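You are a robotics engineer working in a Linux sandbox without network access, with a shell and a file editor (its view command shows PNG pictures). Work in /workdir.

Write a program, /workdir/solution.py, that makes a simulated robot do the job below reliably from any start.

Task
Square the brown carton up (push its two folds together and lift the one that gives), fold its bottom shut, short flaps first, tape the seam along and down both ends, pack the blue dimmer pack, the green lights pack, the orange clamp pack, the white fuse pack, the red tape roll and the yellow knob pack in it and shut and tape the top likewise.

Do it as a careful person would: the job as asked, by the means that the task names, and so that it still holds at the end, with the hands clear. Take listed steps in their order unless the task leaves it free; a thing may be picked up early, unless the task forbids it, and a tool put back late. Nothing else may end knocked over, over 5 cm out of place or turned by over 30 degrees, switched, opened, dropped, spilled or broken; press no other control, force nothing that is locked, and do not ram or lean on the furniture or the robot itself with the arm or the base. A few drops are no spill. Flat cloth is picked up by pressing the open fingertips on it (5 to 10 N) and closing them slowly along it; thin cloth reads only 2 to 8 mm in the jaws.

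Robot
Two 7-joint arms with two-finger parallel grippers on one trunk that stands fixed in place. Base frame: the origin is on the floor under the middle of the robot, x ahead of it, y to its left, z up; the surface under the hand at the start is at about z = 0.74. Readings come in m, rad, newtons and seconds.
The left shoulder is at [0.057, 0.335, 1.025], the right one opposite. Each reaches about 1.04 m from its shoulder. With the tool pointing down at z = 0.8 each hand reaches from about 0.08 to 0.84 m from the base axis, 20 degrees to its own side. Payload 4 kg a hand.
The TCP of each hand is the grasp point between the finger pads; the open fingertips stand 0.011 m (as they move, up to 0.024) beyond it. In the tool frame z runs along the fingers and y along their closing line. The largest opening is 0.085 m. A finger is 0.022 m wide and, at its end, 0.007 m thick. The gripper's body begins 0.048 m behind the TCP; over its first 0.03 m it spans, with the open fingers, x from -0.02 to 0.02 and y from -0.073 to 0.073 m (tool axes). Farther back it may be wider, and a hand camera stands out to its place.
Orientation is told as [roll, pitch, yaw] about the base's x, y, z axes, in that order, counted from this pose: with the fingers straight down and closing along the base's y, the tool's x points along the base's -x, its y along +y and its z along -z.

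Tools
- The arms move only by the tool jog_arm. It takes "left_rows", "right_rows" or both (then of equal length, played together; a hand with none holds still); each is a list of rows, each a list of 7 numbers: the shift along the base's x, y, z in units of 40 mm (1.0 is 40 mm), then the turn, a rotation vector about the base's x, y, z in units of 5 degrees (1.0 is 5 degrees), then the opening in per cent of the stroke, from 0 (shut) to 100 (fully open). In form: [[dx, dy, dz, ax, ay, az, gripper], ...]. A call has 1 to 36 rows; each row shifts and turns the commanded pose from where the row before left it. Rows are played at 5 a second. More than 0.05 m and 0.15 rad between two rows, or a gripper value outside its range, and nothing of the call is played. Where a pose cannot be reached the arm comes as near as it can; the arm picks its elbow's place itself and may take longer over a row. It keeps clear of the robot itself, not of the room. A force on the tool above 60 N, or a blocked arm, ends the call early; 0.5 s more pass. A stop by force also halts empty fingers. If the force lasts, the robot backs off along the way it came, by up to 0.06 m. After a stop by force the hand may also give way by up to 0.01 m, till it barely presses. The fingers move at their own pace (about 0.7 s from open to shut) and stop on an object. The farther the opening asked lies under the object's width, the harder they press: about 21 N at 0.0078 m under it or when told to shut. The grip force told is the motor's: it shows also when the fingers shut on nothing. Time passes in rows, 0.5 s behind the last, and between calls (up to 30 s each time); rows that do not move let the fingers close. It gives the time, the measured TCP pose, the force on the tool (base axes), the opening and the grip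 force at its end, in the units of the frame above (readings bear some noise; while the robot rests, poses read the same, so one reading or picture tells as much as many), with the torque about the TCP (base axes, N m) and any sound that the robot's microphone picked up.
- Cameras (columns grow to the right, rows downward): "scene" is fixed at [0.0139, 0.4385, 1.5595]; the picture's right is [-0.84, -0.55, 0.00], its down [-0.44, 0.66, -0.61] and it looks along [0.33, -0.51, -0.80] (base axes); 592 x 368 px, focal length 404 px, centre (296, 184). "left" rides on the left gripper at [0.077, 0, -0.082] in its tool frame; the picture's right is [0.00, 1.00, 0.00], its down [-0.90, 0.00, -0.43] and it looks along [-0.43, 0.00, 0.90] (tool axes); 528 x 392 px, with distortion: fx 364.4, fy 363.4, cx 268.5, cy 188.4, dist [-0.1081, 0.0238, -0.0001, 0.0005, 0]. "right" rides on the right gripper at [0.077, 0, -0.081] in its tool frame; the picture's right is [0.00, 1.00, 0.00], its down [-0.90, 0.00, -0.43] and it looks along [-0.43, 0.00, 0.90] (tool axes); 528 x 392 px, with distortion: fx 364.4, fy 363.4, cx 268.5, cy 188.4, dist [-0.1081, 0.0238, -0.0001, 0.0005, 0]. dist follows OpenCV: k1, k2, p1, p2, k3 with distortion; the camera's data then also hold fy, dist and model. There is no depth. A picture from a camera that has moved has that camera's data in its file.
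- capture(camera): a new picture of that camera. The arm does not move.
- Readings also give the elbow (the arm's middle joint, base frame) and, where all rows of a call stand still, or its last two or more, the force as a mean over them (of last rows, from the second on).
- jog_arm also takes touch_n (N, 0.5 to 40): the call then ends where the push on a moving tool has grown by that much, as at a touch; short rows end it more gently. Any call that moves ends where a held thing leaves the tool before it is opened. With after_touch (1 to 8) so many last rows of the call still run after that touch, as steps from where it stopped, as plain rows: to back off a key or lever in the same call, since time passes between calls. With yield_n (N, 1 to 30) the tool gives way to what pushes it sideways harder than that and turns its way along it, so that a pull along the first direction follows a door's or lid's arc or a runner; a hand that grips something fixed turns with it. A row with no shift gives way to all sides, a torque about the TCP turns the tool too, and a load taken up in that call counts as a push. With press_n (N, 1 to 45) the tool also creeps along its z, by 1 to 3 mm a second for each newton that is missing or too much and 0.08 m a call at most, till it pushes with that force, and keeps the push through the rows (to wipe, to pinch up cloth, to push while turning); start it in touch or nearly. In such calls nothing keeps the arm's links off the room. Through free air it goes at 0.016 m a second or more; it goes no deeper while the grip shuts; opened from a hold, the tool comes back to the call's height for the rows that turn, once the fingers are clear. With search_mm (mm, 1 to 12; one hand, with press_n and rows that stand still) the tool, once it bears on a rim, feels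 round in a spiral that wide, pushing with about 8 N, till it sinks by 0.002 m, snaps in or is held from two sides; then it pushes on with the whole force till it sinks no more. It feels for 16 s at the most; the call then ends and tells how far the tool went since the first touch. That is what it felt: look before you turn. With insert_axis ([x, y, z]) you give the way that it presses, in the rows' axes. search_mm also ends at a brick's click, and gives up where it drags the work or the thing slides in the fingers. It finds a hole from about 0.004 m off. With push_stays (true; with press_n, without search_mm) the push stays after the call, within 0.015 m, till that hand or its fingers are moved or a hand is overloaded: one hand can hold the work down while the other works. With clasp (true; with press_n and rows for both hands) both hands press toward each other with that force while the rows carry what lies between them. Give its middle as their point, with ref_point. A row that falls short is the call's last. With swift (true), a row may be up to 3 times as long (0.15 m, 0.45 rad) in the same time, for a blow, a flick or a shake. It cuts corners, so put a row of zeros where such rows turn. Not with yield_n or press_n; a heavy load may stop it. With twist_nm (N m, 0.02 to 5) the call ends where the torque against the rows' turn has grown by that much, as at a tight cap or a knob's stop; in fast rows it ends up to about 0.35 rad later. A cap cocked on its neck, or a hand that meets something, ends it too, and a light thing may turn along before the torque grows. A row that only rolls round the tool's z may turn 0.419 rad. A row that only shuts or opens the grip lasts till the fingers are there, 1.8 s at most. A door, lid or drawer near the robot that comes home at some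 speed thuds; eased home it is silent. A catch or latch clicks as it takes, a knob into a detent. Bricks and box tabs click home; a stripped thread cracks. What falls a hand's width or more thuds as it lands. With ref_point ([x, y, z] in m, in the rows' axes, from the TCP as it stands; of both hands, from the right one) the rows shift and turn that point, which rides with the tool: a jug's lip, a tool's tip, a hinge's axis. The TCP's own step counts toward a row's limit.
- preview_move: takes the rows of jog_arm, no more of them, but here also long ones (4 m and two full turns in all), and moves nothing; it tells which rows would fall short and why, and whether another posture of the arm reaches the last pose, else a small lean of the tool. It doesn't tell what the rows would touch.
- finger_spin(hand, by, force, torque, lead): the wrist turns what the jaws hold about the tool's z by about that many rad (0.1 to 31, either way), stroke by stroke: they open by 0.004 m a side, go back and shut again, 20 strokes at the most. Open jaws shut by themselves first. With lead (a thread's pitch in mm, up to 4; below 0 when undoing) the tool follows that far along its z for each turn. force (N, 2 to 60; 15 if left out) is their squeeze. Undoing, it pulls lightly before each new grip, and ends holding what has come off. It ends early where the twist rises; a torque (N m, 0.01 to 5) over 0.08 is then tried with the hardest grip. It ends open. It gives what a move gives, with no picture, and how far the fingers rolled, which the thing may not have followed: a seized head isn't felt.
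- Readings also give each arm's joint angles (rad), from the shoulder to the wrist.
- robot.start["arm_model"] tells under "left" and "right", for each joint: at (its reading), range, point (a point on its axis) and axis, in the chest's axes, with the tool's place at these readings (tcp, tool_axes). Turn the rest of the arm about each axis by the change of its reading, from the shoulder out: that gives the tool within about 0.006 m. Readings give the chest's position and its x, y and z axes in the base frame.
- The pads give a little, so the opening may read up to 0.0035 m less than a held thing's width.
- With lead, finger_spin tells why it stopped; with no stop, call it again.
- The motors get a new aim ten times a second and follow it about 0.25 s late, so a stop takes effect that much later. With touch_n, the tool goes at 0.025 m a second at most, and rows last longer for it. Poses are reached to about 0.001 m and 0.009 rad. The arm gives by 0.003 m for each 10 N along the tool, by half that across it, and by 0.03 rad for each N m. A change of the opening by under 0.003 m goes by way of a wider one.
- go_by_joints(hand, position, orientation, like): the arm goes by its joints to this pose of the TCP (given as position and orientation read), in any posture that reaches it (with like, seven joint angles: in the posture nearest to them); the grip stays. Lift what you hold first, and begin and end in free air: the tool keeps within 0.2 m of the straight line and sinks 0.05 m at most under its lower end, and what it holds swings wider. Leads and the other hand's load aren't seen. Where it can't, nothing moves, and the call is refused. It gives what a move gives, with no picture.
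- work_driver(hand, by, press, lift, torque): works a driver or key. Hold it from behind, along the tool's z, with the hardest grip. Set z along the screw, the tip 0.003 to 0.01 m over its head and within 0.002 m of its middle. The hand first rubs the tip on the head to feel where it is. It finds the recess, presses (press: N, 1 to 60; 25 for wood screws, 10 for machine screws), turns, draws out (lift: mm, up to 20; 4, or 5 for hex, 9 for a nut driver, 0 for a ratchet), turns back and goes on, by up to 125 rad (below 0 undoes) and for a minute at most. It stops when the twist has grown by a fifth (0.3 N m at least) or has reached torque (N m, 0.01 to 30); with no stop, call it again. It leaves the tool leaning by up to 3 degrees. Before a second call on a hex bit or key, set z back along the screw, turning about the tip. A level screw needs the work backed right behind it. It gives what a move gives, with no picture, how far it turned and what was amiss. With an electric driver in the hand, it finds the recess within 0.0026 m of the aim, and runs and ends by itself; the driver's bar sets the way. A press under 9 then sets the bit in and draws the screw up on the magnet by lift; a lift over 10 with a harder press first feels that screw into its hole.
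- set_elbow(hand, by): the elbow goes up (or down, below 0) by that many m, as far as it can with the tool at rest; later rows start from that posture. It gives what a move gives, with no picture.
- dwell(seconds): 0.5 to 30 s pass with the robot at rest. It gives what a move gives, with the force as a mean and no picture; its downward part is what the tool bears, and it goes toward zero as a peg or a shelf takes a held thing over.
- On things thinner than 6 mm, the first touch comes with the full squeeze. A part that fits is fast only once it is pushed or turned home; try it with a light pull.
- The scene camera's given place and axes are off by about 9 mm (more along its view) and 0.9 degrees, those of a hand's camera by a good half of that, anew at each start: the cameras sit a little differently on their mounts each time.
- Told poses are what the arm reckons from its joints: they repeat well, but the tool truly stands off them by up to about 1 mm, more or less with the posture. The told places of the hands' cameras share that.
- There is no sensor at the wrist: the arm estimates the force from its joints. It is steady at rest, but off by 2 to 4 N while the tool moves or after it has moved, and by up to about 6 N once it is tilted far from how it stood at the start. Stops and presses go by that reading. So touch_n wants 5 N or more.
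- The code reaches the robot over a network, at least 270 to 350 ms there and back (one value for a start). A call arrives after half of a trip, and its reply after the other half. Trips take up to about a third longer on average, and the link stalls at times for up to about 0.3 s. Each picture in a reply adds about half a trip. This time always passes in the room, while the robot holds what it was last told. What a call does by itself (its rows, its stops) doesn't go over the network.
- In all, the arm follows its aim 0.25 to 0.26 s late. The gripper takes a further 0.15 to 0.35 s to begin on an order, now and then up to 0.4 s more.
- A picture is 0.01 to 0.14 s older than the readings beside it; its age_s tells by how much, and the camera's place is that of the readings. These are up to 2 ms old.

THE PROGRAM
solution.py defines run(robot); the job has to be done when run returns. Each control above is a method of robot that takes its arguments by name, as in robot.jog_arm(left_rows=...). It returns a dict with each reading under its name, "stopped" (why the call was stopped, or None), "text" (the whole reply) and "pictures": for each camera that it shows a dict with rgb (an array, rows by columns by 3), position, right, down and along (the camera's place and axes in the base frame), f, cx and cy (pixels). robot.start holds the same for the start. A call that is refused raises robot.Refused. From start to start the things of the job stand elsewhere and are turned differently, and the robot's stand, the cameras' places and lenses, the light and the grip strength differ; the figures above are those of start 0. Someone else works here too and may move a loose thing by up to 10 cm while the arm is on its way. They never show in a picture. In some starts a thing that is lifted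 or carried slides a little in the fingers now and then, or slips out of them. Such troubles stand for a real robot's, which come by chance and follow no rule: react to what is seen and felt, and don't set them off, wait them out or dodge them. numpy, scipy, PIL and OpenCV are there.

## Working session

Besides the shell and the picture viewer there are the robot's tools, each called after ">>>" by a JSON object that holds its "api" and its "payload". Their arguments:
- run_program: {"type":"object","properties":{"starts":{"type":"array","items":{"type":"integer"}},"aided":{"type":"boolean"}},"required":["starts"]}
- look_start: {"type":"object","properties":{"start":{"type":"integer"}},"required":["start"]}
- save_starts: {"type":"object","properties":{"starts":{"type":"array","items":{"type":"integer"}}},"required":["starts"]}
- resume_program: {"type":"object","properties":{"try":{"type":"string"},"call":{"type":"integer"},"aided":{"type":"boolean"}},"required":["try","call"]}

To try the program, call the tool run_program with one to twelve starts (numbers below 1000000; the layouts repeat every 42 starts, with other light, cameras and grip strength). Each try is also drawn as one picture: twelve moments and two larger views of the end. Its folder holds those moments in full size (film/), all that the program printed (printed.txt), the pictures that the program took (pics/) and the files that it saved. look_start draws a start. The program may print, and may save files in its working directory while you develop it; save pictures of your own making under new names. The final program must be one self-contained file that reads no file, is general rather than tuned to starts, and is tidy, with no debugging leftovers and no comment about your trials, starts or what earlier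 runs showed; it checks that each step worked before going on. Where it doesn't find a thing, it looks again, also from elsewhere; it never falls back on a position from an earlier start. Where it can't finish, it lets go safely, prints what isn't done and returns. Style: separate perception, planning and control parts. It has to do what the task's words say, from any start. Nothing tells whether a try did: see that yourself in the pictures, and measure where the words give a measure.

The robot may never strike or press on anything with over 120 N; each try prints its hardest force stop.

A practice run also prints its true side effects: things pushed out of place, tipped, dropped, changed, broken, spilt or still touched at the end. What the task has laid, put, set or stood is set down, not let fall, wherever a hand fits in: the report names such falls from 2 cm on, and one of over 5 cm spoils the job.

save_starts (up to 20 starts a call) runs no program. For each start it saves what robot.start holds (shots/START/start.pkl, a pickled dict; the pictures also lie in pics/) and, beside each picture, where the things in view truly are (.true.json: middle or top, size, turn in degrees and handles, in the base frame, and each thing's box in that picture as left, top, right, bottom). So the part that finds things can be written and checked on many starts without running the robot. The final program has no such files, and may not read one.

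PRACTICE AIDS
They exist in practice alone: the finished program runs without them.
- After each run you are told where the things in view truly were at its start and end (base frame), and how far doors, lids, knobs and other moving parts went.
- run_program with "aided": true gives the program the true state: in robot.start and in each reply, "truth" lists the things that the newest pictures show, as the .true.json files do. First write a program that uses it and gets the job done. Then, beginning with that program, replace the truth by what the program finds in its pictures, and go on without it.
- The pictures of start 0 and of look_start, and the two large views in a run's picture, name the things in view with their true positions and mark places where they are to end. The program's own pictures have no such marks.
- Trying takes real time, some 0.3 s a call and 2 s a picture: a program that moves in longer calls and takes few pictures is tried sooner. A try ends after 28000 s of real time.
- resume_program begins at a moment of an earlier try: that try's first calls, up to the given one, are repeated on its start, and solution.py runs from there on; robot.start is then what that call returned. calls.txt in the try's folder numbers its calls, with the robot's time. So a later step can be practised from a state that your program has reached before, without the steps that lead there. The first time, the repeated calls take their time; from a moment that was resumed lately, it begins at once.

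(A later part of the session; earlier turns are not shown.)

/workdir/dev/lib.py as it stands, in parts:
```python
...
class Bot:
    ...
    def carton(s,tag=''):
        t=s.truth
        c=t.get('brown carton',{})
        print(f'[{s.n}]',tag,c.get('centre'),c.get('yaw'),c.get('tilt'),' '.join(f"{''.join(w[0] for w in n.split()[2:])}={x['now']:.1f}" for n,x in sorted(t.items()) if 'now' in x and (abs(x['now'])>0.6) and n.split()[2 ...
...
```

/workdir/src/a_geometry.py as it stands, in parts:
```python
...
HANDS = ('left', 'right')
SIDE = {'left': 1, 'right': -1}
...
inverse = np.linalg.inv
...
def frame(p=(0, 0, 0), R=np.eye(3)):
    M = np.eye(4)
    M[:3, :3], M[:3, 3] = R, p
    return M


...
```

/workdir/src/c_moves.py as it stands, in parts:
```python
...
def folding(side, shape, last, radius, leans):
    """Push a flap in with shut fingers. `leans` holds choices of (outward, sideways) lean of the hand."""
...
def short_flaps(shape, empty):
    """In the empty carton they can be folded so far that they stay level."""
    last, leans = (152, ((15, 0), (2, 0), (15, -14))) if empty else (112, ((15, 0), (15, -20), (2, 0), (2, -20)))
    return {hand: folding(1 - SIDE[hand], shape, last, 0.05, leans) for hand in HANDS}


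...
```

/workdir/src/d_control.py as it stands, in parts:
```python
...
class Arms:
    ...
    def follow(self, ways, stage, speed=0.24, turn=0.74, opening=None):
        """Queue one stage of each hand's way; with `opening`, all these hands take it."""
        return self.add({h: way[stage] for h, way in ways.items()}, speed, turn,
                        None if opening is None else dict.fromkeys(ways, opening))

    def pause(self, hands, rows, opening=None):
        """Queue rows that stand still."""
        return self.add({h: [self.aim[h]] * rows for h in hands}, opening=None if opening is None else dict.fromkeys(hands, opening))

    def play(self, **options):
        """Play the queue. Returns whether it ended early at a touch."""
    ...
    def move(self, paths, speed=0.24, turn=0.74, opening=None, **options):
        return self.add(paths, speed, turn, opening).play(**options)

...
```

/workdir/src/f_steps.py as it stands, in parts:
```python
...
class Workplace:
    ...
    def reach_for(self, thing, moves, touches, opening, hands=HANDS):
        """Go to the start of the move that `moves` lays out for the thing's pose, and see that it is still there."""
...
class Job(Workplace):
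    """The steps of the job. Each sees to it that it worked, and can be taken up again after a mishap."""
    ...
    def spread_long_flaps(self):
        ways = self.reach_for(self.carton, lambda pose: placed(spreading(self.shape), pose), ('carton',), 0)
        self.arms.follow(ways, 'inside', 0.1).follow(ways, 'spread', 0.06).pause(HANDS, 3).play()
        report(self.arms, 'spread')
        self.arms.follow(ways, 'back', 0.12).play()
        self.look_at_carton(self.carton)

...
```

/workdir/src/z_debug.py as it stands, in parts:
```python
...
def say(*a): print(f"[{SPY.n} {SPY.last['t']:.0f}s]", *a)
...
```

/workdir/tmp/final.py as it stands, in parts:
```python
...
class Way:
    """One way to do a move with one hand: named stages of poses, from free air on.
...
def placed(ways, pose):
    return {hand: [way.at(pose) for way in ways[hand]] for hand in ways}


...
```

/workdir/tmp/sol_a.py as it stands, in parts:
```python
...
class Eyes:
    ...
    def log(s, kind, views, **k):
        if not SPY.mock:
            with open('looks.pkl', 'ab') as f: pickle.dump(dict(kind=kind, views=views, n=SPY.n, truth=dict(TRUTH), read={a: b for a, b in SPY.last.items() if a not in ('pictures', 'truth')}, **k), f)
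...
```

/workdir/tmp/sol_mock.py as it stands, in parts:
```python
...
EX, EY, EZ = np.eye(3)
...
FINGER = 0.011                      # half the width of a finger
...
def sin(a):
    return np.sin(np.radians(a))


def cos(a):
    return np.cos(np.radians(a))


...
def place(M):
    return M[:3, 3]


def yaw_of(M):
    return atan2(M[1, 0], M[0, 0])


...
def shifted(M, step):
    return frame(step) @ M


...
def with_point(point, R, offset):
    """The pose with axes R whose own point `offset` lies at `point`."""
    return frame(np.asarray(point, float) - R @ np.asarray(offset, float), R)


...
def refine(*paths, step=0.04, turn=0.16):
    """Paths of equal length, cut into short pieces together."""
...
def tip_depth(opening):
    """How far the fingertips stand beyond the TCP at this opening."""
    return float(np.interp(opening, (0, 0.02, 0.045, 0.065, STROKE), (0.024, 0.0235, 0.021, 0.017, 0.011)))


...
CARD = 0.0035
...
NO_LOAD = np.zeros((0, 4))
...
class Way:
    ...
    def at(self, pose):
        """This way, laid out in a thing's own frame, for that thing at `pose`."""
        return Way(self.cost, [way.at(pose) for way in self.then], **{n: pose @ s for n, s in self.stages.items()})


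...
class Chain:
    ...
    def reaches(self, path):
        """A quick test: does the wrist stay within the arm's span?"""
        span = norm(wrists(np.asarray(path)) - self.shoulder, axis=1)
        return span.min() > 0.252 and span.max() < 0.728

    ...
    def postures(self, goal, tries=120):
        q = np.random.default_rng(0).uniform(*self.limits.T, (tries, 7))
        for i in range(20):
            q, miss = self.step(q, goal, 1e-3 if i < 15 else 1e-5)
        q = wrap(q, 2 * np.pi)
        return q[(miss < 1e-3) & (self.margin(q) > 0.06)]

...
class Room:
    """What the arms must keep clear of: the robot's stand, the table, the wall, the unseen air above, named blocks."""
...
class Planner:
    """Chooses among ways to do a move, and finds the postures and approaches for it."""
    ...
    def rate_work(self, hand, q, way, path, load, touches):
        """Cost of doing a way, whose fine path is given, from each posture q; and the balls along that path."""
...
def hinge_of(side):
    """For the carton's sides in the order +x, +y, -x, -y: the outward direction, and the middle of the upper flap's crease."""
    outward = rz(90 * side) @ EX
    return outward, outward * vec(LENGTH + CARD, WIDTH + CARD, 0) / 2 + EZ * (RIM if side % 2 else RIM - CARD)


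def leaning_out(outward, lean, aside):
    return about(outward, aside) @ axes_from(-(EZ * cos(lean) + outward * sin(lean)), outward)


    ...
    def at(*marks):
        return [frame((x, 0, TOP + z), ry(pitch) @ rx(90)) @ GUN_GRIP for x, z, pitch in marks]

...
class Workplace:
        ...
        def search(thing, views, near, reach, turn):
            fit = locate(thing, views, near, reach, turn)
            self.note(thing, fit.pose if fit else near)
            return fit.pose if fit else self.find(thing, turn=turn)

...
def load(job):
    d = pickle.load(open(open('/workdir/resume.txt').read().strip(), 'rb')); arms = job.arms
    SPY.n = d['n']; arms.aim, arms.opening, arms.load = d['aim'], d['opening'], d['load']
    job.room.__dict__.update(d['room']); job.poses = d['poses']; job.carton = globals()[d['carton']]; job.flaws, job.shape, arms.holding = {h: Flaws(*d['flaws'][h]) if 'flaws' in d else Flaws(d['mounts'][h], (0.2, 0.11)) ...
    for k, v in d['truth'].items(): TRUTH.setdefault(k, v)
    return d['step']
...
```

```bash
cd /workdir && sed -n 42,72p runs/064_start94/out.txt | cut -c1-250; python3 - <<'EOF'
import numpy as np
for l in open('/workdir/runs/064_start94/log.txt'):
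    n,name,k,r=eval(l)
    if n in (101,102,103,104,121,122,123,129):
        print(n,name,{a:len(b) if isinstance(b,list) else b for a,b in k.items()})
        for h in ('left','right'): print('  ',h,r[h+'_position'],np.degrees(r[h+'_orientation']).round(),r[h+'_ft_force'],r[h+'_wrist_torque'],r[h+'_joint angles'],r[h+'_elbow'])
EOF
```

```text
[67 205s] NOT FOUND LYING l [ 0.354 -0.215] 85 off 102 e0.15 c0.93 s1.00 [ 0  4  0  3 11] err [-69.6 -42.1   0.   -0.1] 
[71 228s] pinched L F[-1.  1.  0.] e[-0.  1.  0.] w3.5 R F[ 2.  0. -1.] e[ 0.  0. -0.] w60.5
[76 238s] find TUBE l [ 0.409 -0.166] 50 off 8 e0.30 c0.97 s1.00 [5 1 1 0 2] err [ 1.8 -2.3  0.  -0.1] 
[76 238s] STEP 3 fold the short bottom flaps call 76 cpu 84 real 462
[76 238s]   plan push_short_flaps spread_long_flaps 6.2s cost 6.0 [('l', '0.4', 3, 1, 0), ('r', '5.5', 3, 0, 1)]
[85 271s] spread L F[ 2. -2.  2.] e[ 1. -1.  1.] w0.0 R F[-3.  4.  1.] e[-2.  2. -0.] w0.0
[86 272s]   plan look_at_carton park 15.8s cost 4.0 [('r', '4.0', 4, 0, 1)]
[93 302s] find TUBE l [ 0.411 -0.166] 47 off 8 e0.27 c0.93 s0.88 [ 3  3 -9  0 -8] err [ 3.2 -1.8  0.  -2.9] 
[100 324s] moved TUBE 9 e0.40 c0.92 s0.50 true [ 3.2 -1.8  0.  -2.9]
[102 329s] start L F[ 4.  6. -1.] e[ 2.  3. -0.] w0.0 R F[-3. -4. -1.] e[-0. -1.  0.] w0.0
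  [103] TEXT ['stopped in row 9 (right hand): the force on the tool passed its limit at 85 N (the readings are from after the stop); the commanded pose is now the me']
Trying again to fold the short bottom flaps: an arm was stopped: stopped in row 9 (right hand): the force on the tool passed its limit at 85 N (the readings are from after the stop); the commanded pose is now the measured one.
[103 332s] TROUBLE ['fold', 'push_short_flaps', 'play']
[103 332s]  L F[1. 3. 3.] e[0. 0. 0.] w0.0 R F[-1.  1.  5.] e[0. 0. 0.] w0.0
[107 335s] moved TUBE 14 e0.25 c0.95 s0.53 true [-2.8 -2.3  0.  -0.5]
[109 340s] NOT FOUND TUBE l [ 0.366 -0.173] 35 off 71 e0.10 c0.98 s0.99 [0 0 0 3 0] err [-47.7  -9.1   0.  -12.8] 
[111 345s] find TUBE l [ 0.41  -0.174] 48 off 9 e0.23 c0.93 s1.00 [  4  20 -11  42  -8] err [ -4.  -10.3   0.   -0.1] 
[114 352s] moved TUBE 17 e0.31 c0.96 s0.51 true [ -4.  -10.3   0.   -0.1]
[116 357s] find TUBE l [ 0.415 -0.166] 46 off 13 e0.29 c0.91 s1.00 [  8  13 -12  33 -12] err [ 1.  -2.1  0.  -1.8] 
[121 369s] start L F[-1.  1. -0.] e[ 1. -0. -0.] w0.0 R F[-0. -0. -1.] e[-0.  1. -0.] w0.0
  [122] TEXT ['stopped in row 10 (right hand): the force on the tool passed its limit at 67 N (the readings are from after the stop); the commanded pose is now the m']
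Trying again to fold the short bottom flaps: an arm was stopped: stopped in row 10 (right hand): the force on the tool passed its limit at 67 N (the readings are from after the stop); the commanded pose is now the measured one.
[122 371s] TROUBLE ['fold', 'push_short_flaps', 'play']
[122 371s]  L F[1. 3. 4.] e[0. 0. 0.] w0.0 R F[-2. -0.  3.] e[0. 0. 0.] w0.0
[126 375s] moved TUBE 7 e0.43 c0.93 s0.53 true [-5.5  4.9  0.  -0.1]
[128 381s] start L F[-1.  1. -1.] e[ 0. -0.  0.] w0.0 R F[-0. -0. -2.] e[ 0. -0. -0.] w0.0
[133 398s] find BOTTOM_BEGUN l [ 0.423 -0.172] 46 off 11 e0.52 c0.94 s1.00 [  3  91 -14  88  -9] err [ 1.9 -2.9  0.   0.1] 
[133 398s] STEP 4 fold the long bottom flaps call 133 cpu 119 real 729
[140 425s] find BOTTOM_FOLDED l [ 0.424 -0.174] 45 off 3 e0.51 c0.94 s1.00 [ 3 90 47 85 47] err [ 0.7 -0.6  0.  -0.1] 
[140 425s] STEP 5 tape the bottom call 140 cpu 123 real 779
[142 431s] find GUN r [ 0.553 -0.623] -4 off 2 e0.57 c0.91 s1.00 err [1.4 2.9 0.  0.7] 
101 jog_arm {'left_rows': 1, 'right_rows': 1}
   left [0.5138, -0.0628, 0.9814] [  15.  -14. -136.] [-1.7, 1.8, 0.3] [-0.07, -0.26, -0.04] [0.239, 0.677, -0.602, 1.281, 0.108, 1.04, -1.525] [0.3151, 0.2739, 1.3551]
   right [0.308, -0.269, 0.9804] [ 15. -15.  44.] [-0.9, 0.7, -0.1] [-0.25, -0.05, -0.02] [1.269, 0.447, 1.955, 2.215, -0.679, 1.44, -1.365] [0.1292, -0.155, 1.402]
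102 jog_arm {'left_rows': 2, 'right_rows': 2, 'touch_n': 12}
   left [0.4839, -0.0958, 0.9798] [  15.  -14. -136.] [4.0, 5.5, -1.4] [-0.16, -0.11, -0.23] [0.332, 0.658, -0.579, 1.307, 0.117, 1.005, -1.613] [0.3031, 0.2531, 1.3599]
   right [0.3406, -0.2342, 0.98] [ 14. -14.  44.] [-3.4, -4.0, -0.9] [-0.15, 0.01, -0.09] [1.258, 0.52, 1.84, 2.147, -0.78, 1.47, -1.459] [0.1392, -0.1301, 1.3868]
103 jog_arm {'left_rows': 36, 'right_rows': 36}
   left [0.4691, -0.1268, 0.9523] [  17.  -14. -136.] [0.7, 3.1, 3.0] [-0.1, -0.47, 0.09] [0.393, 0.672, -0.562, 1.393, 0.147, 0.846, -1.682] [0.3021, 0.237, 1.356]
   right [0.3701, -0.2086, 0.9501] [ 15. -17.  44.] [-1.0, 0.8, 5.0] [-0.16, -0.11, 0.1] [1.141, 0.571, 1.642, 2.157, -0.925, 1.41, -1.422] [0.168, -0.124, 1.375]
104 jog_arm {'left_rows': 6, 'right_rows': 6}
   left [0.4652, -0.1125, 1.0663] [  17.  -14. -136.] [-1.6, 0.9, -0.3] [-0.05, -0.12, -0.18] [0.367, 0.567, -0.607, 1.19, 0.103, 1.152, -1.681] [0.2699, 0.2561, 1.3821]
   right [0.3692, -0.2244, 1.0653] [ 15. -17.  44.] [1.0, 0.0, -1.5] [-0.08, 0.02, -0.15] [1.33, 0.468, 1.93, 1.899, -0.749, 1.665, -1.628] [0.1199, -0.1439, 1.398]
121 jog_arm {'left_rows': 2, 'right_rows': 2, 'touch_n': 12}
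   left [0.4873, -0.0999, 0.9795] [  15.  -14. -138.] [-0.7, 0.8, -0.1] [0.08, -0.13, 0.13] [0.293, 0.698, -0.663, 1.276, 0.176, 1.03, -1.621] [0.318, 0.2591, 1.3491]
   right [0.3428, -0.2308, 0.9797] [ 15. -15.  42.] [-0.3, -0.5, -1.3] [-0.03, -0.02, -0.17] [1.272, 0.508, 1.831, 2.149, -0.785, 1.45, -1.501] [0.134, -0.1329, 1.389]
122 jog_arm {'left_rows': 36, 'right_rows': 36}
   left [0.469, -0.1299, 0.944] [  17.  -14. -137.] [0.9, 3.1, 3.8] [-0.13, -0.06, -0.1] [0.375, 0.705, -0.607, 1.379, 0.19, 0.853, -1.689] [0.313, 0.2369, 1.3479]
   right [0.3725, -0.2071, 0.9425] [ 15. -14.  43.] [-1.6, -0.1, 2.8] [-0.33, 0.06, -0.04] [1.14, 0.602, 1.613, 2.131, -0.916, 1.405, -1.494] [0.1728, -0.1142, 1.3681]
123 jog_arm {'left_rows': 6, 'right_rows': 6}
   left [0.4673, -0.1162, 1.0603] [  17.  -14. -137.] [-1.7, 1.8, -0.5] [-0.24, -0.44, 0.06] [0.353, 0.597, -0.653, 1.175, 0.141, 1.159, -1.677] [0.2808, 0.2561, 1.3749]
   right [0.3734, -0.2213, 1.0593] [ 15. -14.  42.] [1.8, -0.1, -1.5] [0.05, 0.14, 0.02] [1.319, 0.469, 1.869, 1.876, -0.731, 1.642, -1.707] [0.1219, -0.1441, 1.397]
129 jog_arm {'left_rows': 36, 'right_rows': 36}
   left [0.4719, -0.1069, 0.9741] [  -0.  -15. -134.] [-1.4, 1.1, -0.2] [-0.15, -0.24, 0.06] [0.476, 0.824, -0.503, 0.958, 0.105, 1.414, -1.646] [0.335, 0.195, 1.3131]
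   right [0.3538, -0.2212, 0.9736] [ 14. -14.  42.] [1.8, -0.1, -1.0] [-0.08, 0.34, -0.03] [1.264, 0.476, 1.733, 2.133, -0.794, 1.388, -1.567] [0.132, -0.145, 1.3959]
```

```bash
cd /workdir && cat > tmp/mkhook.sh <<'EOF'
#!/bin/bash
# usage: mkhook.sh OFFSET LEANS
cd /workdir; cat tmp/peek.txt > hook.txt
cat >> hook.txt <<EOT
def sf(shape, empty):
    last, leans = (152, ${2:-((15, 0), (2, 0), (15, -14))})
    return {hand: [Way(w.cost, **{n: frame((0, $1 * SIDE[hand], 0)) @ s for n, s in w.stages.items()}) for w in folding(1 - SIDE[hand], shape, last, 0.05, leans)] for hand in HANDS}
globals()['short_flaps'] = sf
def psf(self):
    arms = self.arms
    self.spread_long_flaps()
    ways = self.reach_for(self.carton, lambda pose: placed(short_flaps(self.shape, not self.carton.shut), pose), ('carton',), 0)
    say('leans', {h: (inverse(self.box) @ ways[h]['beside'][0])[:3, 2].round(2) for h in HANDS})
    arms.follow(ways, 'beside').play(); peek('beside')
    arms.move({h: ways[h]['start'][0] for h in HANDS}, touch_n=12); peek('touch')
    arms.move({h: ways[h]['start'][1] for h in HANDS}, touch_n=12); peek('start')
    for i in range(7):
        if arms.move({h: ways[h]['fold'][i] for h in HANDS}, touch_n=25): say('TOUCH'); peek('touch'); raise ValueError
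        if i < 4: peek('fold%d' % i)
    arms.pause(HANDS, 14).play(); peek('held')
    arms.follow(ways, 'back', 0.12).play(); peek('back'); raise ValueError
Job.push_short_flaps = psf
EOT
EOF
echo /workdir/runs/064_start86/ck_3.pkl /workdir/runs/064_start94/ck_3.pkl > resume.txt; tmp/mkhook.sh 0
```

```text
(no output)
```

>>> {"api": "resume_program", "payload": {"try": "064_start94", "call": 76, "aided": true}}

```text
start 94: the program ran to its end; ended at 335 s after 38 calls; force stops 0; side effects: carton left bottom is still touched; carton right bottom is still touched; picture: runs/069_start94/film.png
truly, at the start (base frame, m): brown carton middle [0.357, -0.136, 0.742], turned -97.0 degrees; blue dimmer pack middle [0.501, 0.144, 0.771], turned -87.0 degrees; brown carton inside top [0.312, -0.13, 0.814], turned -97.0 degrees; green lights pack middle [0.504, 0.038, 0.771], turned -91.0 degrees; orange clamp pack middle [0.401, 0.141, 0.766], turned -92.0 degrees; white fuse pack middle [0.404, 0.035, 0.762], turned -85.0 degrees; red tape roll middle [0.303, 0.139, 0.76], turned -89.0 degrees; yellow knob pack middle [0.306, 0.033, 0.765], turned -93.0 degrees; brown carton back top flap middle [0.425, -0.285, 0.751], turned to 0.0 degrees (shut 90.0, open 0.0); carton leaflet middle [0.654, -0.248, 0.873], turned -89.0 degrees; brown carton back wall middle [0.339, -0.274, 0.751], turned to 178.0 degrees (shut 90.0, open 0.0); brown carton front top flap middle [0.442, -0.146, 0.742], turned to -0.0 degrees (shut 90.0, open 0.0); brown carton left top flap middle [0.442, -0.116, 0.748], turned to 0.0 degrees (shut 90.0, open 0.0); goods board middle [0.402, 0.089, 0.745], turned -89.0 degrees; brown carton back bottom flap middle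 [0.253, -0.263, 0.751], turned to 0.0 degrees (shut 90.0, open 0.0); brown carton left wall middle [0.36, -0.106, 0.748], turned to 2.0 degrees (shut 90.0, open 0.0)
truly, at the end (base frame, m): brown carton middle [0.372, -0.106, 0.861], turned -138.0 degrees; blue dimmer pack middle [0.501, 0.144, 0.771], turned -87.0 degrees; brown carton inside top [0.42, -0.16, 0.906], turned -138.0 degrees; green lights pack middle [0.504, 0.038, 0.771], turned -91.0 degrees; orange clamp pack middle [0.401, 0.141, 0.766], turned -92.0 degrees; white fuse pack middle [0.404, 0.035, 0.762], turned -85.0 degrees; red tape roll middle [0.303, 0.139, 0.76], turned -89.0 degrees; yellow knob pack middle [0.306, 0.033, 0.765], turned -93.0 degrees; brown carton right bottom flap middle [0.365, -0.213, 0.919], turned to 71.7 degrees (shut 90.0, open 0.0); brown carton left bottom flap middle [0.463, -0.116, 0.922], turned to 67.7 degrees (shut 90.0, open 0.0); brown carton right wall middle [0.337, -0.233, 0.861], turned to 83.3 degrees (shut 90.0, open 0.0); brown carton left wall middle [0.49, -0.098, 0.861], turned to 83.3 degrees (shut 90.0, open 0.0); brown carton back bottom flap middle [0.461, -0.231, 0.947], turned to -14.8 degrees (shut 90.0, open 0.0); brown carton front bottom flap middle [0.367, -0.101, 0.947], turned to -11.2 degrees (shut 90.0, open 0.0); brown carton back wall middle [0.455, -0.224, 0.861], turned to 96.7 degrees (shut 90.0, open 0.0); brown carton right top flap middle [0.337, -0.232, 0.779], turned to 0.0 degrees (shut 90.0, open 0.0)
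truly, parts that move: brown carton back top flap turns from 90 (shut) to 0 (open) degrees: 0 at the start, -0.3 to 0 on the way, -0.2 at the end; brown carton back wall turns from 90 (shut) to 0 (open) degrees: 178 at the start, 45 to 178 on the way, 96.7 at the end; brown carton front top flap turns from 90 (shut) to 0 (open) degrees: -0 at the start, -0 to 0.7 on the way, 0.7 at the end; brown carton left top flap turns from 90 (shut) to 0 (open) degrees: 0 at the start, 0 to 0 on the way, 0 at the end; brown carton back bottom flap turns from 90 (shut) to 0 (open) degrees: 0 at the start, -28.4 to 0 on the way, -14.8 at the end; brown carton left wall turns from 90 (shut) to 0 (open) degrees: 2 at the start, 2 to 135 on the way, 83.3 at the end; brown carton left bottom flap turns from 90 (shut) to 0 (open) degrees: 0 at the start, 0 to 67.7 on the way, 67.7 at the end; brown carton front bottom flap turns from 90 (shut) to 0 (open) degrees: -0 at the start, -21.1 to 0.1 on the way, -11.2 at the end
```

```bash
cd /workdir && grep -h -A1 "PEEK\|leans" runs/$(ls -t runs | head -1)/out.txt | grep -v "^--"
```

```text
[100 319s] leans {'left': array([-0.26, -0.23, -0.94]), 'right': array([ 0.26,  0.23, -0.94])}
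[102 321s] PEEK beside bbf=-8.2 bw=95.3 fbf=-6.8 lbf=0.0 lw=84.7 rbf=0.0 rw=84.7 [ 1.7  0.6  0.  -2.2]
[102 321s]  L F[-1.  1.  0.] e[ 0. -0.  0.] w0.0 R F[ 1.  1. -2.] e[ 0. -0. -1.] w0.0
[104 324s] PEEK touch bbf=-8.2 bw=95.6 fbf=-6.8 lbf=0.0 lw=84.4 rbf=0.3 rw=84.4 [ 0.7 -0.4  0.  -2.6]
[104 324s]  L F[-2.  1.  1.] e[-0.  0. -0.] w0.0 R F[-1.  0. -0.] e[ 0.  0. -0.] w0.0
[106 326s] PEEK start bbf=-8.2 bw=111.8 fbf=-6.8 lbf=17.9 lw=68.2 rbf=19.2 rw=68.2 [-0.3 -1.4  0.   1.5]
[106 326s]  L F[ 2.  5. -0.] e[ 3.  3. -0.] w0.0 R F[-2. -4. -2.] e[-1. -1. -1.] w0.0
[108 328s] PEEK fold0 bbf=-13.2 bw=110.7 fbf=-11.1 lbf=33.8 lw=69.3 rbf=37.7 rw=69.3 [-0.3 -0.9  0.   3.5]
[108 328s]  L F[6. 7. 2.] e[5. 3. 2.] w0.0 R F[-5. -5.  2.] e[-1. -2.  0.] w0.0
[110 330s] PEEK fold1 bbf=-20.2 bw=106.0 fbf=-16.2 lbf=50.3 lw=74.0 rbf=55.6 rw=73.9 [-0.8  0.6  0.   5.5]
[110 330s]  L F[5. 8. 8.] e[7. 3. 6.] w0.0 R F[-9. -5.  7.] e[-1. -2.  2.] w0.0
[112 332s] PEEK fold2 bbf=-28.4 bw=102.5 fbf=-21.1 lbf=63.3 lw=77.5 rbf=68.7 rw=77.5 [-1.8  0.6  0.   6.3]
[112 332s]  L F[ 8.  7. 15.] e[ 8.  2. 12.] w0.0 R F[-9. -3. 19.] e[-2. -2.  7.] w0.0
[114 334s] PEEK touch bbf=-14.8 bw=96.7 fbf=-11.2 lbf=67.7 lw=83.3 rbf=71.7 rw=83.3 [-4.3  1.6  0.   6.3]
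[114 334s]  L F[-0.  3.  4.] e[0. 0. 0.] w0.0 R F[-1. -0.  7.] e[0. 0. 0.] w0.0
```

```bash
cd /workdir && tmp/mkhook.sh 0.016
```

```text
(no output)
```

>>> {"api": "resume_program", "payload": {"try": "064_start94", "call": 76, "aided": true}}

```text
start 94: the program ran to its end; ended at 352 s after 45 calls; force stops 0; side effects: none; picture: runs/070_start94/film.png
truly, at the start (base frame, m): brown carton middle [0.357, -0.136, 0.742], turned -97.0 degrees; blue dimmer pack middle [0.501, 0.144, 0.771], turned -87.0 degrees; brown carton inside top [0.312, -0.13, 0.814], turned -97.0 degrees; green lights pack middle [0.504, 0.038, 0.771], turned -91.0 degrees; orange clamp pack middle [0.401, 0.141, 0.766], turned -92.0 degrees; white fuse pack middle [0.404, 0.035, 0.762], turned -85.0 degrees; red tape roll middle [0.303, 0.139, 0.76], turned -89.0 degrees; yellow knob pack middle [0.306, 0.033, 0.765], turned -93.0 degrees; brown carton back top flap middle [0.425, -0.285, 0.751], turned to 0.0 degrees (shut 90.0, open 0.0); carton leaflet middle [0.654, -0.248, 0.873], turned -89.0 degrees; brown carton back wall middle [0.339, -0.274, 0.751], turned to 178.0 degrees (shut 90.0, open 0.0); brown carton front top flap middle [0.442, -0.146, 0.742], turned to -0.0 degrees (shut 90.0, open 0.0); brown carton left top flap middle [0.442, -0.116, 0.748], turned to 0.0 degrees (shut 90.0, open 0.0); goods board middle [0.402, 0.089, 0.745], turned -89.0 degrees; brown carton back bottom flap middle [0.253, -0.263, 0.751], turned to 0.0 degrees (shut 90.0, open 0.0); brown carton left wall middle [0.36, -0.106, 0.748], turned to 2.0 degrees (shut 90.0, open 0.0)
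truly, at the end (base frame, m): brown carton middle [0.35, -0.127, 0.861], turned -124.0 degrees; blue dimmer pack middle [0.501, 0.144, 0.771], turned -87.0 degrees; brown carton inside top [0.409, -0.167, 0.906], turned -124.0 degrees; green lights pack middle [0.504, 0.038, 0.771], turned -91.0 degrees; orange clamp pack middle [0.401, 0.141, 0.766], turned -92.0 degrees; white fuse pack middle [0.404, 0.035, 0.762], turned -85.0 degrees; red tape roll middle [0.303, 0.139, 0.76], turned -89.0 degrees; yellow knob pack middle [0.306, 0.033, 0.765], turned -93.0 degrees; brown carton right bottom flap middle [0.372, -0.224, 0.91], turned to 86.7 degrees (shut 90.0, open 0.0); brown carton left bottom flap middle [0.444, -0.114, 0.908], turned to 89.8 degrees (shut 90.0, open 0.0); brown carton front bottom flap middle [0.346, -0.125, 0.948], turned to -6.8 degrees (shut 90.0, open 0.0); brown carton back bottom flap middle [0.471, -0.214, 0.947], turned to -8.6 degrees (shut 90.0, open 0.0); brown carton right wall middle [0.351, -0.253, 0.861], turned to 88.2 degrees (shut 90.0, open 0.0); brown carton left wall middle [0.465, -0.085, 0.861], turned to 88.2 degrees (shut 90.0, open 0.0); brown carton back wall middle [0.467, -0.211, 0.861], turned to 91.8 degrees (shut 90.0, open 0.0); brown carton right top flap middle [0.351, -0.253, 0.779], turned to 0.0 degrees (shut 90.0, open 0.0)
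truly, parts that move: brown carton back top flap turns from 90 (shut) to 0 (open) degrees: 0 at the start, -0.2 to 0 on the way, -0.2 at the end; brown carton back wall turns from 90 (shut) to 0 (open) degrees: 178 at the start, 83.9 to 178 on the way, 91.8 at the end; brown carton front top flap turns from 90 (shut) to 0 (open) degrees: -0 at the start, -0 to 0.7 on the way, 0.7 at the end; brown carton left top flap turns from 90 (shut) to 0 (open) degrees: 0 at the start, 0 to 0 on the way, 0 at the end; brown carton back bottom flap turns from 90 (shut) to 0 (open) degrees: 0 at the start, -23.3 to 0 on the way, -8.6 at the end; brown carton left wall turns from 90 (shut) to 0 (open) degrees: 2 at the start, 2 to 96.1 on the way, 88.2 at the end; brown carton right bottom flap turns from 90 (shut) to 0 (open) degrees: 0 at the start, 0 to 148.4 on the way, 86.7 at the end; brown carton right wall turns from 90 (shut) to 0 (open) degrees: 83.9 at the start, 83.9 to 96.1 on the way, 88.2 at the end
```

```bash
cd /workdir && grep -h -A1 "PEEK\|leans" runs/$(ls -t runs | head -1)/out.txt | grep -v "^--"
```

```text
[100 325s] leans {'left': array([-0.26,  0.  , -0.97]), 'right': array([ 0.26,  0.23, -0.94])}
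[102 328s] PEEK beside bbf=-8.4 bw=96.0 fbf=-6.6 lbf=0.0 lw=84.0 rbf=0.0 rw=84.0 [ 0.1 -3.   0.  -1.2]
[102 328s]  L F[ 1.  1. -1.] e[0. 1. 0.] w0.0 R F[-0.  0. -0.] e[ 1. -0.  0.] w0.0
[104 330s] PEEK touch bbf=-8.4 bw=96.0 fbf=-6.6 lbf=0.6 lw=84.0 rbf=0.5 rw=84.0 [ 2.1 -1.   0.  -1.2]
[104 330s]  L F[ 0.  2. -1.] e[ 0.  0. -0.] w0.0 R F[-1. -1. -1.] e[-0. -1.  0.] w0.0
[106 332s] PEEK start bbf=-8.4 bw=85.5 fbf=-6.6 lbf=21.2 lw=94.5 rbf=21.7 rw=94.5 [ 0.6 -2.   0.  -2.5]
[106 332s]  L F[ 3.  7. -1.] e[ 2.  2. -0.] w0.0 R F[-3. -4. -0.] e[-0. -2.  0.] w0.0
[108 334s] PEEK fold0 bbf=-8.4 bw=83.9 fbf=-6.6 lbf=34.9 lw=96.1 rbf=43.5 rw=96.1 [ 3.1  2.   0.  -4.1]
[108 334s]  L F[1. 6. 2.] e[2. 2. 1.] w0.0 R F[-3. -4.  2.] e[-0. -2. -0.] w0.0
[110 336s] PEEK fold1 bbf=-8.4 bw=85.0 fbf=-6.6 lbf=55.1 lw=95.0 rbf=61.4 rw=95.0 [ 4.1  2.   0.  -4.9]
[110 336s]  L F[1. 4. 2.] e[2. 1. 2.] w0.0 R F[-1. -2.  1.] e[-0. -1.  0.] w0.0
[112 338s] PEEK fold2 bbf=-8.4 bw=86.1 fbf=-7.5 lbf=74.0 lw=93.9 rbf=76.2 rw=93.9 [ 4.1  1.5  0.  -5.3]
[112 338s]  L F[2. 4. 3.] e[1. 0. 2.] w0.0 R F[-1. -2.  6.] e[ 0. -2.  3.] w0.0
[114 340s] PEEK fold3 bbf=-10.1 bw=87.5 fbf=-6.8 lbf=93.3 lw=92.5 rbf=95.2 rw=92.5 [ 4.1  1.   0.  -5.7]
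[114 340s]  L F[-0.  2.  5.] e[ 1. -0.  3.] w0.0 R F[ 1. -1.  5.] e[ 1. -1.  2.] w0.0
[119 348s] PEEK held bbf=-11.7 bw=88.4 fbf=-6.8 lbf=153.9 lw=91.6 rbf=148.4 rw=91.6 [ 0.6  2.5  0.  -5.7]
[119 348s]  L F[-2. -2.  2.] e[-1. -1.  1.] w0.0 R F[2. 2. 3.] e[1. 1. 1.] w0.0
[121 352s] PEEK back bbf=-8.6 bw=91.8 fbf=-6.8 lbf=89.8 lw=88.2 rbf=86.7 rw=88.2 [-0.9  2.   0.  -6.9]
[121 352s]  L F[-2.  1. -0.] e[0. 1. 1.] w0.0 R F[ 1.  0. -2.] e[ 0. -0. -0.] w0.0
```

```bash
cd /workdir && ls -d runs/*/ck_3.pkl | wc -l; ls -d runs/0[56]*/ck_3.pkl | tr '\n' ' '; sed -n 1,40p dev/mock.py; ls tmp/*.py | tr '\n' ' '
```

```text
55
runs/050_start19/ck_3.pkl runs/052_start52/ck_3.pkl runs/052_start53/ck_3.pkl runs/052_start55/ck_3.pkl runs/052_start56/ck_3.pkl runs/052_start57/ck_3.pkl runs/054_start54/ck_3.pkl runs/054_start58/ck_3.pkl runs/054_start59/ck_3.pkl runs/054_start60/ck_3.pkl runs/054_start62/ck_3.pkl runs/054_start63/ck_3.pkl runs/054_start64/ck_3.pkl runs/055_start107/ck_3.pkl runs/055_start66/ck_3.pkl runs/055_start68/ck_3.pkl runs/055_start69/ck_3.pkl runs/055_start70/ck_3.pkl runs/055_start71/ck_3.pkl runs/055_start72/ck_3.pkl runs/055_start73/ck_3.pkl runs/055_start74/ck_3.pkl runs/061_start76/ck_3.pkl runs/061_start78/ck_3.pkl runs/061_start79/ck_3.pkl runs/061_start80/ck_3.pkl runs/061_start81/ck_3.pkl runs/061_start82/ck_3.pkl runs/061_start83/ck_3.pkl runs/061_start84/ck_3.pkl runs/061_start85/ck_3.pkl runs/064_start86/ck_3.pkl runs/064_start88/ck_3.pkl runs/064_start89/ck_3.pkl runs/064_start90/ck_3.pkl runs/064_start91/ck_3.pkl runs/064_start92/ck_3.pkl runs/064_start93/ck_3.pkl runs/064_start94/ck_3.pkl runs/064_start95/ck_3.pkl runs/065_start86/ck_3.pkl runs/066_start86/ck_3.pkl runs/067_start86/ck_3.pkl runs/068_start86/ck_3.pkl runs/069_start94/ck_3.pkl """Kinematics-only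 stand-in for the robot: checks that plans exist and rows are legal."""
import os,sys,pickle,json,numpy as np
from scipy.spatial.transform import Rotation as Rot
sys.path.insert(0,'/workdir/dev'); from layouts import things
class Refused(Exception): pass
class Mock:
    offline=True; Refused=Refused
    def __init__(s,S,n):
        s.S=S; s.start=pickle.load(open(f'/workdir/shots/{n%42}/start.pkl','rb'))
        s.start['truth']=things(n)
        s.k={h:S['Chain'](s.start['arm_model'][h],np.array(s.start['chest position'])) for h in S['HANDS']}
        s.q={h:np.array(s.start[h+'_joint angles']) for h in s.k}; s.t=0; s.w={h:0.085 for h in s.k}
        s.cmd={h:s.pose(h) for h in s.k}
    def pose(s,h):
        p,R,_,_=s.k[h].forward(s.q[h][None]); return s.S['frame'](p[0],R[0])
    def reply(s):
        r=dict(stopped=None,text='t:',t=s.t,pictures={c:None for c in ('left','right','scene')})
        for h in s.k:
            M=s.pose(h); r[h+'_position']=M[:3,3].tolist(); r[h+'_orientation']=Rot.from_matrix(M[:3,:3]@s.S['DOWN']).as_euler('xyz').tolist()
            r[h+'_joint angles']=s.q[h].tolist(); r[h+'_ft_force']=[0,0,0]; r[h+'_wrist_torque']=[0,0,0]; r[h+'_width']=s.w[h]; r[h+'_grasp_force']=0
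        return r
    def jog_arm(s,left_rows=None,right_rows=None,**k):
        n=0
        for h,rows in (('left',left_rows),('right',right_rows)):
            worst=0;mg=9
            for r in rows or ():
                d=np.array(r[:3])*0.04; a=np.radians(r[3:6])*5
                assert np.linalg.norm(d)<=0.0501 and np.linalg.norm(a)<=0.1501,r
                s.cmd[h]=s.S['frame'](s.cmd[h][:3,3]+d,Rot.from_rotvec(a).as_matrix()@s.cmd[h][:3,:3])
                c,m=s.k[h].track(s.q[h][None],[s.cmd[h]]); s.q[h]=c[0,0]; worst=max(worst,m[0]); mg=min(mg,s.k[h].margin(s.q[h])); s.w[h]=r[6]*0.00085
            if worst>0.02 or mg<0.03: print('  MOCK',h,'miss %.3f margin %.2f'%(worst,mg))
            n=max(n,len(rows or ()))
        s.t+=n*0.2+0.9; return s.reply()
    def go_by_joints(s,hand,position,orientation,like):
        s.q[hand]=np.array(like); s.cmd[hand]=s.S['frame'](position,Rot.from_euler('xyz',orientation).as_matrix()@s.S['DOWN']); s.t+=3.2; return s.reply()
    def capture(s,camera): s.t+=0.5; return s.reply()
    def dwell(s,seconds): s.t+=seconds; return s.reply()
    def set_elbow(s,hand,by):
        c,r=s.k[hand].elbow_choices(s.q[hand][None],s.cmd[hand]); s.q[hand]=c[0,np.abs(r[0]-by).argmin()]; s.t+=3; return s.reply()
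if __name__=='__main__':
tmp/cal1.py tmp/e.py tmp/e1.py tmp/e2.py tmp/e3.py tmp/e4.py tmp/e5.py tmp/e6.py tmp/e7.py tmp/e_rel.py tmp/e_st.py tmp/e_t.py tmp/e_t2.py tmp/ed1.py tmp/ed2.py tmp/ed3.py tmp/ed4.py tmp/ed5.py tmp/ed6.py tmp/ed7.py tmp/ed8.py tmp/ed9.py tmp/exp1.py tmp/f1.py tmp/f2.py tmp/f3.py tmp/f4.py tmp/f5.py tmp/f6.py tmp/final.py tmp/final2.py tmp/g0.py tmp/g1.py tmp/g2.py tmp/k.py tmp/l35.py tmp/l35b.py tmp/l35c.py tmp/m.py tmp/mont.py tmp/p1.py tmp/p10.py tmp/p11.py tmp/p12.py tmp/p13.py tmp/p14.py tmp/p15.py tmp/p16.py tmp/p17.py tmp/p2.py tmp/p3.py tmp/p4.py tmp/p5.py tmp/p6.py tmp/p7.py tmp/p8.py tmp/p9.py tmp/q1.py tmp/q2.py tmp/q3.py tmp/q4.py tmp/q5.py tmp/q6.py tmp/q7.py tmp/q8.py tmp/r1.py tmp/r2.py tmp/s1.py tmp/s2.py tmp/s3.py tmp/s4.py tmp/s5.py tmp/sol_a.py tmp/sol_mock.py tmp/sub.py tmp/t1.py tmp/t2.py tmp/t3.py tmp/t4.py tmp/t5.py tmp/t6.py tmp/t7.py tmp/tab.py tmp/tab2.py tmp/tab3.py tmp/v1.py 
```

```bash
cd /workdir && cat > tmp/lean.py <<'EOF'
import sys,pickle,glob,numpy as np,re
exec(open('/workdir/tmp/sol_mock.py').read().split('# ---------------------------------------------------------------- debugging')[0].split('# ---- truth-based')[0])
def fold2(side,last,lean,aside,keep,off,d):
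    outward,hinge=hinge_of(side)
    def tip(angle):
        run, face = EZ * cos(angle) - outward * sin(angle), outward * cos(angle) + EZ * sin(angle)
        R = leaning_out(outward, np.interp(angle, (110, 135), (lean, min(lean, 9))), aside*np.interp(angle,(24,90),(1,keep)))
        point = hinge + run * np.interp(angle, (0, 90), (0.05, 0.05)) + face * (CARD / 2 + FINGER * abs(face @ R[:, 0]))
        point[1] += off * R[1, 2]+d*outward[0]
        return with_point(point, R, (0, 0, tip_depth(0)))
    return Way(hover=shifted(tip(0), outward * 0.025 + EZ * 0.04),beside=shifted(tip(0), outward * 0.025), start=[tip(0), tip(24)],
                fold=[tip(a) for a in np.linspace(24, last, 8)[1:]],back=[tip(a) for a in np.linspace(last, 40, 5)[1:]] + [shifted(tip(40), outward * 0.04 + EZ * 0.06)])
V=[(15,0,1,0,.003),(2,0,1,0,.003),(15,-14,1,.05,0),(15,-14,.3,0,.003),(15,-20,0.2,0,.003),(28,0,1,0,.003),(-8,0,1,0,0.003)]
print(V)
for f in sorted(glob.glob('/workdir/runs/0[56][1245]*/ck_3.pkl')):
    n=int(re.search(r'start(\d+)',f).group(1)); d=pickle.load(open(f,'rb')); room=Room(); room.__dict__.update(d['room'])
    pl=Planner(pickle.load(open(f'/workdir/shots/{n%42}/start.pkl','rb')),room); box=d['poses']['carton']; s=f'{n%42:2d} {place(box)[:2].round(2)} {yaw_of(box):3.0f}'
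    for h in HANDS:
        s+=' | '
        for v in V:
            w=fold2(1-SIDE[h],152,*v).at(box); path,=refine(w.path); ch=pl.chains[h]
            q=ch.postures(path[0]) if ch.reaches(path) else []
            c=pl.rate_work(h,q,w,path,NO_LOAD,('carton',))[0].min() if len(q) else 100
            s+='  -- ' if c>=100 else '%4.1f '%c
    print(s,flush=True)
EOF
cp solution.py tmp/sol_mock.py; OMP_NUM_THREADS=1 timeout 500 python3 tmp/lean.py
```

```text
[(15, 0, 1, 0, 0.003), (2, 0, 1, 0, 0.003), (15, -14, 1, 0.05, 0), (15, -14, 0.3, 0, 0.003), (15, -20, 0.2, 0, 0.003), (28, 0, 1, 0, 0.003), (-8, 0, 1, 0, 0.003)]
10 [ 0.42 -0.13]  45 |  0.0  0.2  0.0  0.0  0.0  0.0  0.0  |  0.0  0.0  0.0  0.0  0.0  1.0  0.0 
11 [ 0.4 -0.2]  45 |  0.0  0.0  0.0  0.0  0.0  0.0  0.0  |  0.1  0.0  0.0  0.0  0.0  1.6  0.0 
13 [ 0.4  -0.12]  51 |  0.0  0.0  0.0  0.0  0.0  0.0  0.0  |  0.0  0.0  0.0  0.0  0.0  1.3  0.0 
14 [ 0.42 -0.17]  45 |  0.0  0.2  0.0  0.0  0.0  0.0  0.0  |  0.0  0.0  0.0  0.0  0.0  1.0  0.0 
15 [ 0.42 -0.15]  45 |  0.0  0.2  0.0  0.0  0.0  0.0  0.0  |  0.0  0.0  0.0  0.0  0.0  1.1  0.0 
12 [ 0.46 -0.1 ]  30 |   --  0.2  0.0  0.0  0.0   --  0.2  |  0.0  0.0  0.0  0.0  0.0  0.8  0.0 
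16 [ 0.42 -0.17]  45 |  0.0  0.2  0.0  0.0  0.0  0.0  0.0  |  0.0  0.0  0.0  0.0  0.0  1.0  0.0 
17 [ 0.38 -0.22]  50 |  0.0  0.0  0.0  0.0  0.0  0.0  0.0  |  0.4  0.0  0.0  0.1  0.1  2.0  0.0 
18 [ 0.43 -0.12]  40 |  0.0  0.2  0.0  0.0  0.0  0.0  0.0  |  0.0  0.0  0.0  0.0  0.0  1.2  0.0 
20 [ 0.41 -0.21]  42 |  0.0  0.2  0.0  0.0  0.0  0.0  0.0  |  0.0  0.0  0.0  0.0  0.0  1.4  0.0 
21 [ 0.42 -0.17]  45 |  0.0  0.2  0.0  0.0  0.0  0.0  0.0  |  0.0  0.0  0.0  0.0  0.0  1.0  0.0 
22 [ 0.38 -0.24]  45 |  0.0  0.0  0.0  0.0  0.0  0.0  0.0  |  0.6  0.0  0.0  0.1  0.2  2.3  0.0 
23 [ 0.43 -0.12]  40 |  0.0  0.2  0.0  0.0  0.0  0.0  0.0  |  0.0  0.0  0.0  0.0  0.0  1.2  0.0 
24 [ 0.4  -0.21]  45 |  0.0  0.2  0.0  0.0  0.0  0.0  0.0  |  0.0  0.0  0.0  0.0  0.0  1.6  0.0 
26 [ 0.44 -0.09]  40 |  0.0  0.2  0.0  0.0  0.0  0.2  0.2  |  0.0  0.0  0.0  0.0  0.0  0.9  0.0 
27 [ 0.43 -0.17]  40 |  0.0  0.2  0.0  0.0  0.0  0.7  0.0  |  0.0  0.0  0.0  0.0  0.0  1.2  0.0 
28 [ 0.41 -0.2 ]  40 |  0.0  0.2  0.0  0.0  0.0  0.4  0.0  |  0.1  0.0  0.0  0.0  0.0  1.4  0.0 
29 [ 0.46 -0.15]  34 |   --  0.4  0.0  0.0  0.0   --  0.2  |  0.0  0.0  0.0  0.0  0.0  1.0  0.0 
30 [ 0.42 -0.12]  45 |  0.0  0.2  0.0  0.0  0.0  0.0  0.0  |  0.0  0.0  0.0  0.0  0.0  1.0  0.0 
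31 [ 0.43 -0.06]  44 |  0.0  0.2  0.0  0.0  0.0  0.0  0.0  |  0.0  0.0  0.0  0.0  0.0  0.9  0.0 
32 [ 0.42 -0.17]  40 |  0.0  0.2  0.0  0.0  0.0  0.0  0.0  |  0.0  0.0  0.0  0.0  0.0  1.3  0.0 
34 [ 0.45 -0.17]  35 |   --  0.5  0.0  0.0  0.0   --  0.2  |  0.0  0.0  0.0  0.0  0.0  1.2  0.0 
36 [ 0.44 -0.11]  40 |  0.0  0.2  0.0  0.0  0.0  0.2  0.2  |  0.0  0.0  0.0  0.0  0.0  1.0  0.0 
37 [ 0.41 -0.24]  40 |   --   --  0.0  0.0  0.0   --   --  |  0.0  0.0  0.0  0.0  0.0  1.5  0.0 
38 [ 0.38 -0.27]  40 |   --   --  0.0  0.0  0.0   --   --  |  0.7  0.0  0.0  0.4  0.4   --  0.0 
39 [ 0.41 -0.25]  35 |   --   --  0.0  0.0  0.0   --   --  |  0.2  0.0  0.0  0.0  0.0  1.8  0.0 
40 [ 0.43 -0.12]  40 |  0.0  0.2  0.0  0.0  0.0  0.0  0.0  |  0.0  0.0  0.0  0.0  0.0  1.2  0.0 
41 [ 0.44 -0.12]  40 |  0.0  0.2  0.0  0.0  0.0  0.1  0.1  |  0.0  0.0  0.0  0.0  0.0  1.1  0.0 
 0 [ 0.42 -0.07]  45 |  0.0  0.2  0.0  0.0  0.0  0.0  0.0  |  0.0  0.0  0.0  0.0  0.0  1.0  0.0 
 1 [ 0.44 -0.2 ]  36 |   --   --  0.0  0.0  0.0   --   --  |  0.0  0.0  0.0  0.0  0.0  1.2  0.0 
 2 [ 0.45 -0.15]  35 |   --  0.2  0.0  0.0  0.0   --  0.2  |  0.0  0.0  0.0  0.0  0.0  1.0  0.0 
 4 [ 0.43 -0.12]  40 |  0.0  0.2  0.0  0.0  0.0  0.0  0.0  |  0.0  0.0  0.0  0.0  0.0  1.2  0.0 
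 5 [ 0.41 -0.17]  40 |  0.0  0.2  0.0  0.0  0.0  0.0  0.0  |  0.0  0.0  0.0  0.0  0.0  1.4  0.0 
 6 [ 0.44 -0.12]  40 |  0.0  0.2  0.0  0.0  0.0  0.0  0.0  |  0.0  0.0  0.0  0.0  0.0  1.1  0.0 
 7 [ 0.43 -0.16]  40 |  0.0  0.2  0.0  0.0  0.0  0.3  0.0  |  0.0  0.0  0.0  0.0  0.0  1.2  0.0 
 8 [ 0.43 -0.09]  40 |  0.0  0.2  0.0  0.0  0.0  0.0  0.0  |  0.0  0.0  0.0  0.0  0.0  1.0  0.0 
 9 [ 0.44 -0.12]  40 |  0.0  0.2  0.0  0.0  0.0  0.2  0.1  |  0.0  0.0  0.0  0.0  0.0  1.1  0.0 
10 [ 0.41 -0.17]  50 |  0.0  0.0  0.0  0.0  0.0  0.0  0.0  |  0.0  0.0  0.0  0.0  0.0  1.1  0.0 
11 [ 0.4  -0.22]  45 |  0.0  0.0  0.0  0.0  0.0  0.0  0.0  |  0.1  0.0  0.0  0.0  0.0  1.7  0.0 
 2 [ 0.45 -0.15]  35 |   --  0.2  0.0  0.0  0.0   --  0.2  |  0.0  0.0  0.0  0.0  0.0  1.0  0.0 
```

```bash
cd /workdir && grep -h "\] long L" runs/06[14]*/out.txt runs/055*/out.txt | cut -c1-110 | head -30; sed -n 1,140p src/e2_models.py | grep -n "shape\|SHAPE\|range" | head -40
```

```text
[268 788s] long L F[ 2. -4. 10.] e[ 2. -3.  6.] w0.0 R F[ 3. -5.  4.] e[ 1. -1.  3.] w0.0
[257 737s] long L F[-2.  2.  8.] e[ 1. -0.  3.] w0.0 R F[ 1. -2.  6.] e[1. 1. 4.] w0.0
[263 756s] long L F[ 1. -2.  8.] e[-0. -2.  5.] w0.0 R F[ 3. -2.  8.] e[ 1. -1.  4.] w0.0
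[285 835s] long L F[-1. -0.  8.] e[ 0. -0.  4.] w0.0 R F[ 0. -4.  5.] e[0. 0. 4.] w0.0
[284 854s] long L F[-2.  3.  7.] e[-1. -1.  4.] w0.0 R F[-1. -0.  8.] e[1. 1. 4.] w0.0
[263 774s] long L F[-2.  0.  8.] e[ 0. -0.  4.] w0.0 R F[-1.  0.  8.] e[0. 1. 4.] w0.0
[306 918s] long L F[3. 1. 9.] e[ 4. -2.  5.] w0.0 R F[ 2. -1.  7.] e[ 1. -0.  4.] w0.0
[249 724s] long L F[-1.  3.  8.] e[-0. -0.  4.] w0.0 R F[-0. -1.  9.] e[0. 1. 4.] w0.0
[283 860s] long L F[-1. -2.  7.] e[ 2. -3.  6.] w0.0 R F[-1.  0.  6.] e[ 0. -0.  4.] w0.0
[265 814s] long L F[ 3. -1.  8.] e[ 2. -2.  4.] w0.0 R F[ 1. -3.  5.] e[1. 0. 4.] w0.0
[263 805s] long L F[-2. -0.  7.] e[ 1. -2.  4.] w0.0 R F[-2. -4.  8.] e[ 0. -0.  4.] w0.0
[265 793s] long L F[ 3. -3.  9.] e[ 2. -3.  6.] w0.0 R F[-0. -1.  8.] e[ 0. -0.  3.] w0.0
[316 971s] long L F[-1. -0.  8.] e[ 1. -2.  5.] w0.0 R F[ 0. -3.  8.] e[-0.  1.  4.] w0.0
[323 950s] long L F[-3.  3.  9.] e[ 0. -0.  5.] w0.0 R F[3. 0. 7.] e[1. 1. 3.] w0.0
[295 897s] long L F[-2. -1.  6.] e[ 2. -1.  5.] w0.0 R F[-2. -2.  7.] e[ 0. -0.  4.] w0.0
9:Fit = namedtuple('Fit', 'pose shape edges colour seen')             # shares of edges and colour found, and of the thing in view
12:BLOCK_EDGES = [(k, np.roll((0, a, b), k)) for k in range(3) for a in (-1, 1) for b in (-1, 1)]
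60:def model_of(thing, shape=()):
62:        tape = block((-END, -TAPE / 2, TOP - 0.001), (END, TAPE / 2, TOP + 0.0015), 'orange', ends=(0, 0.5))
63:        return carton_model(thing.shut, *shape) + [tape] * (thing.long == 90)
73:def usual_shape(thing):
80:    return half * ((2 * np.arange(n) + 1) / n - 1)
97:            grid = [[facing[k] * part.half[k]] if j == k else spread(part.half[j], 2 * spacing) for j in range(3)]
```

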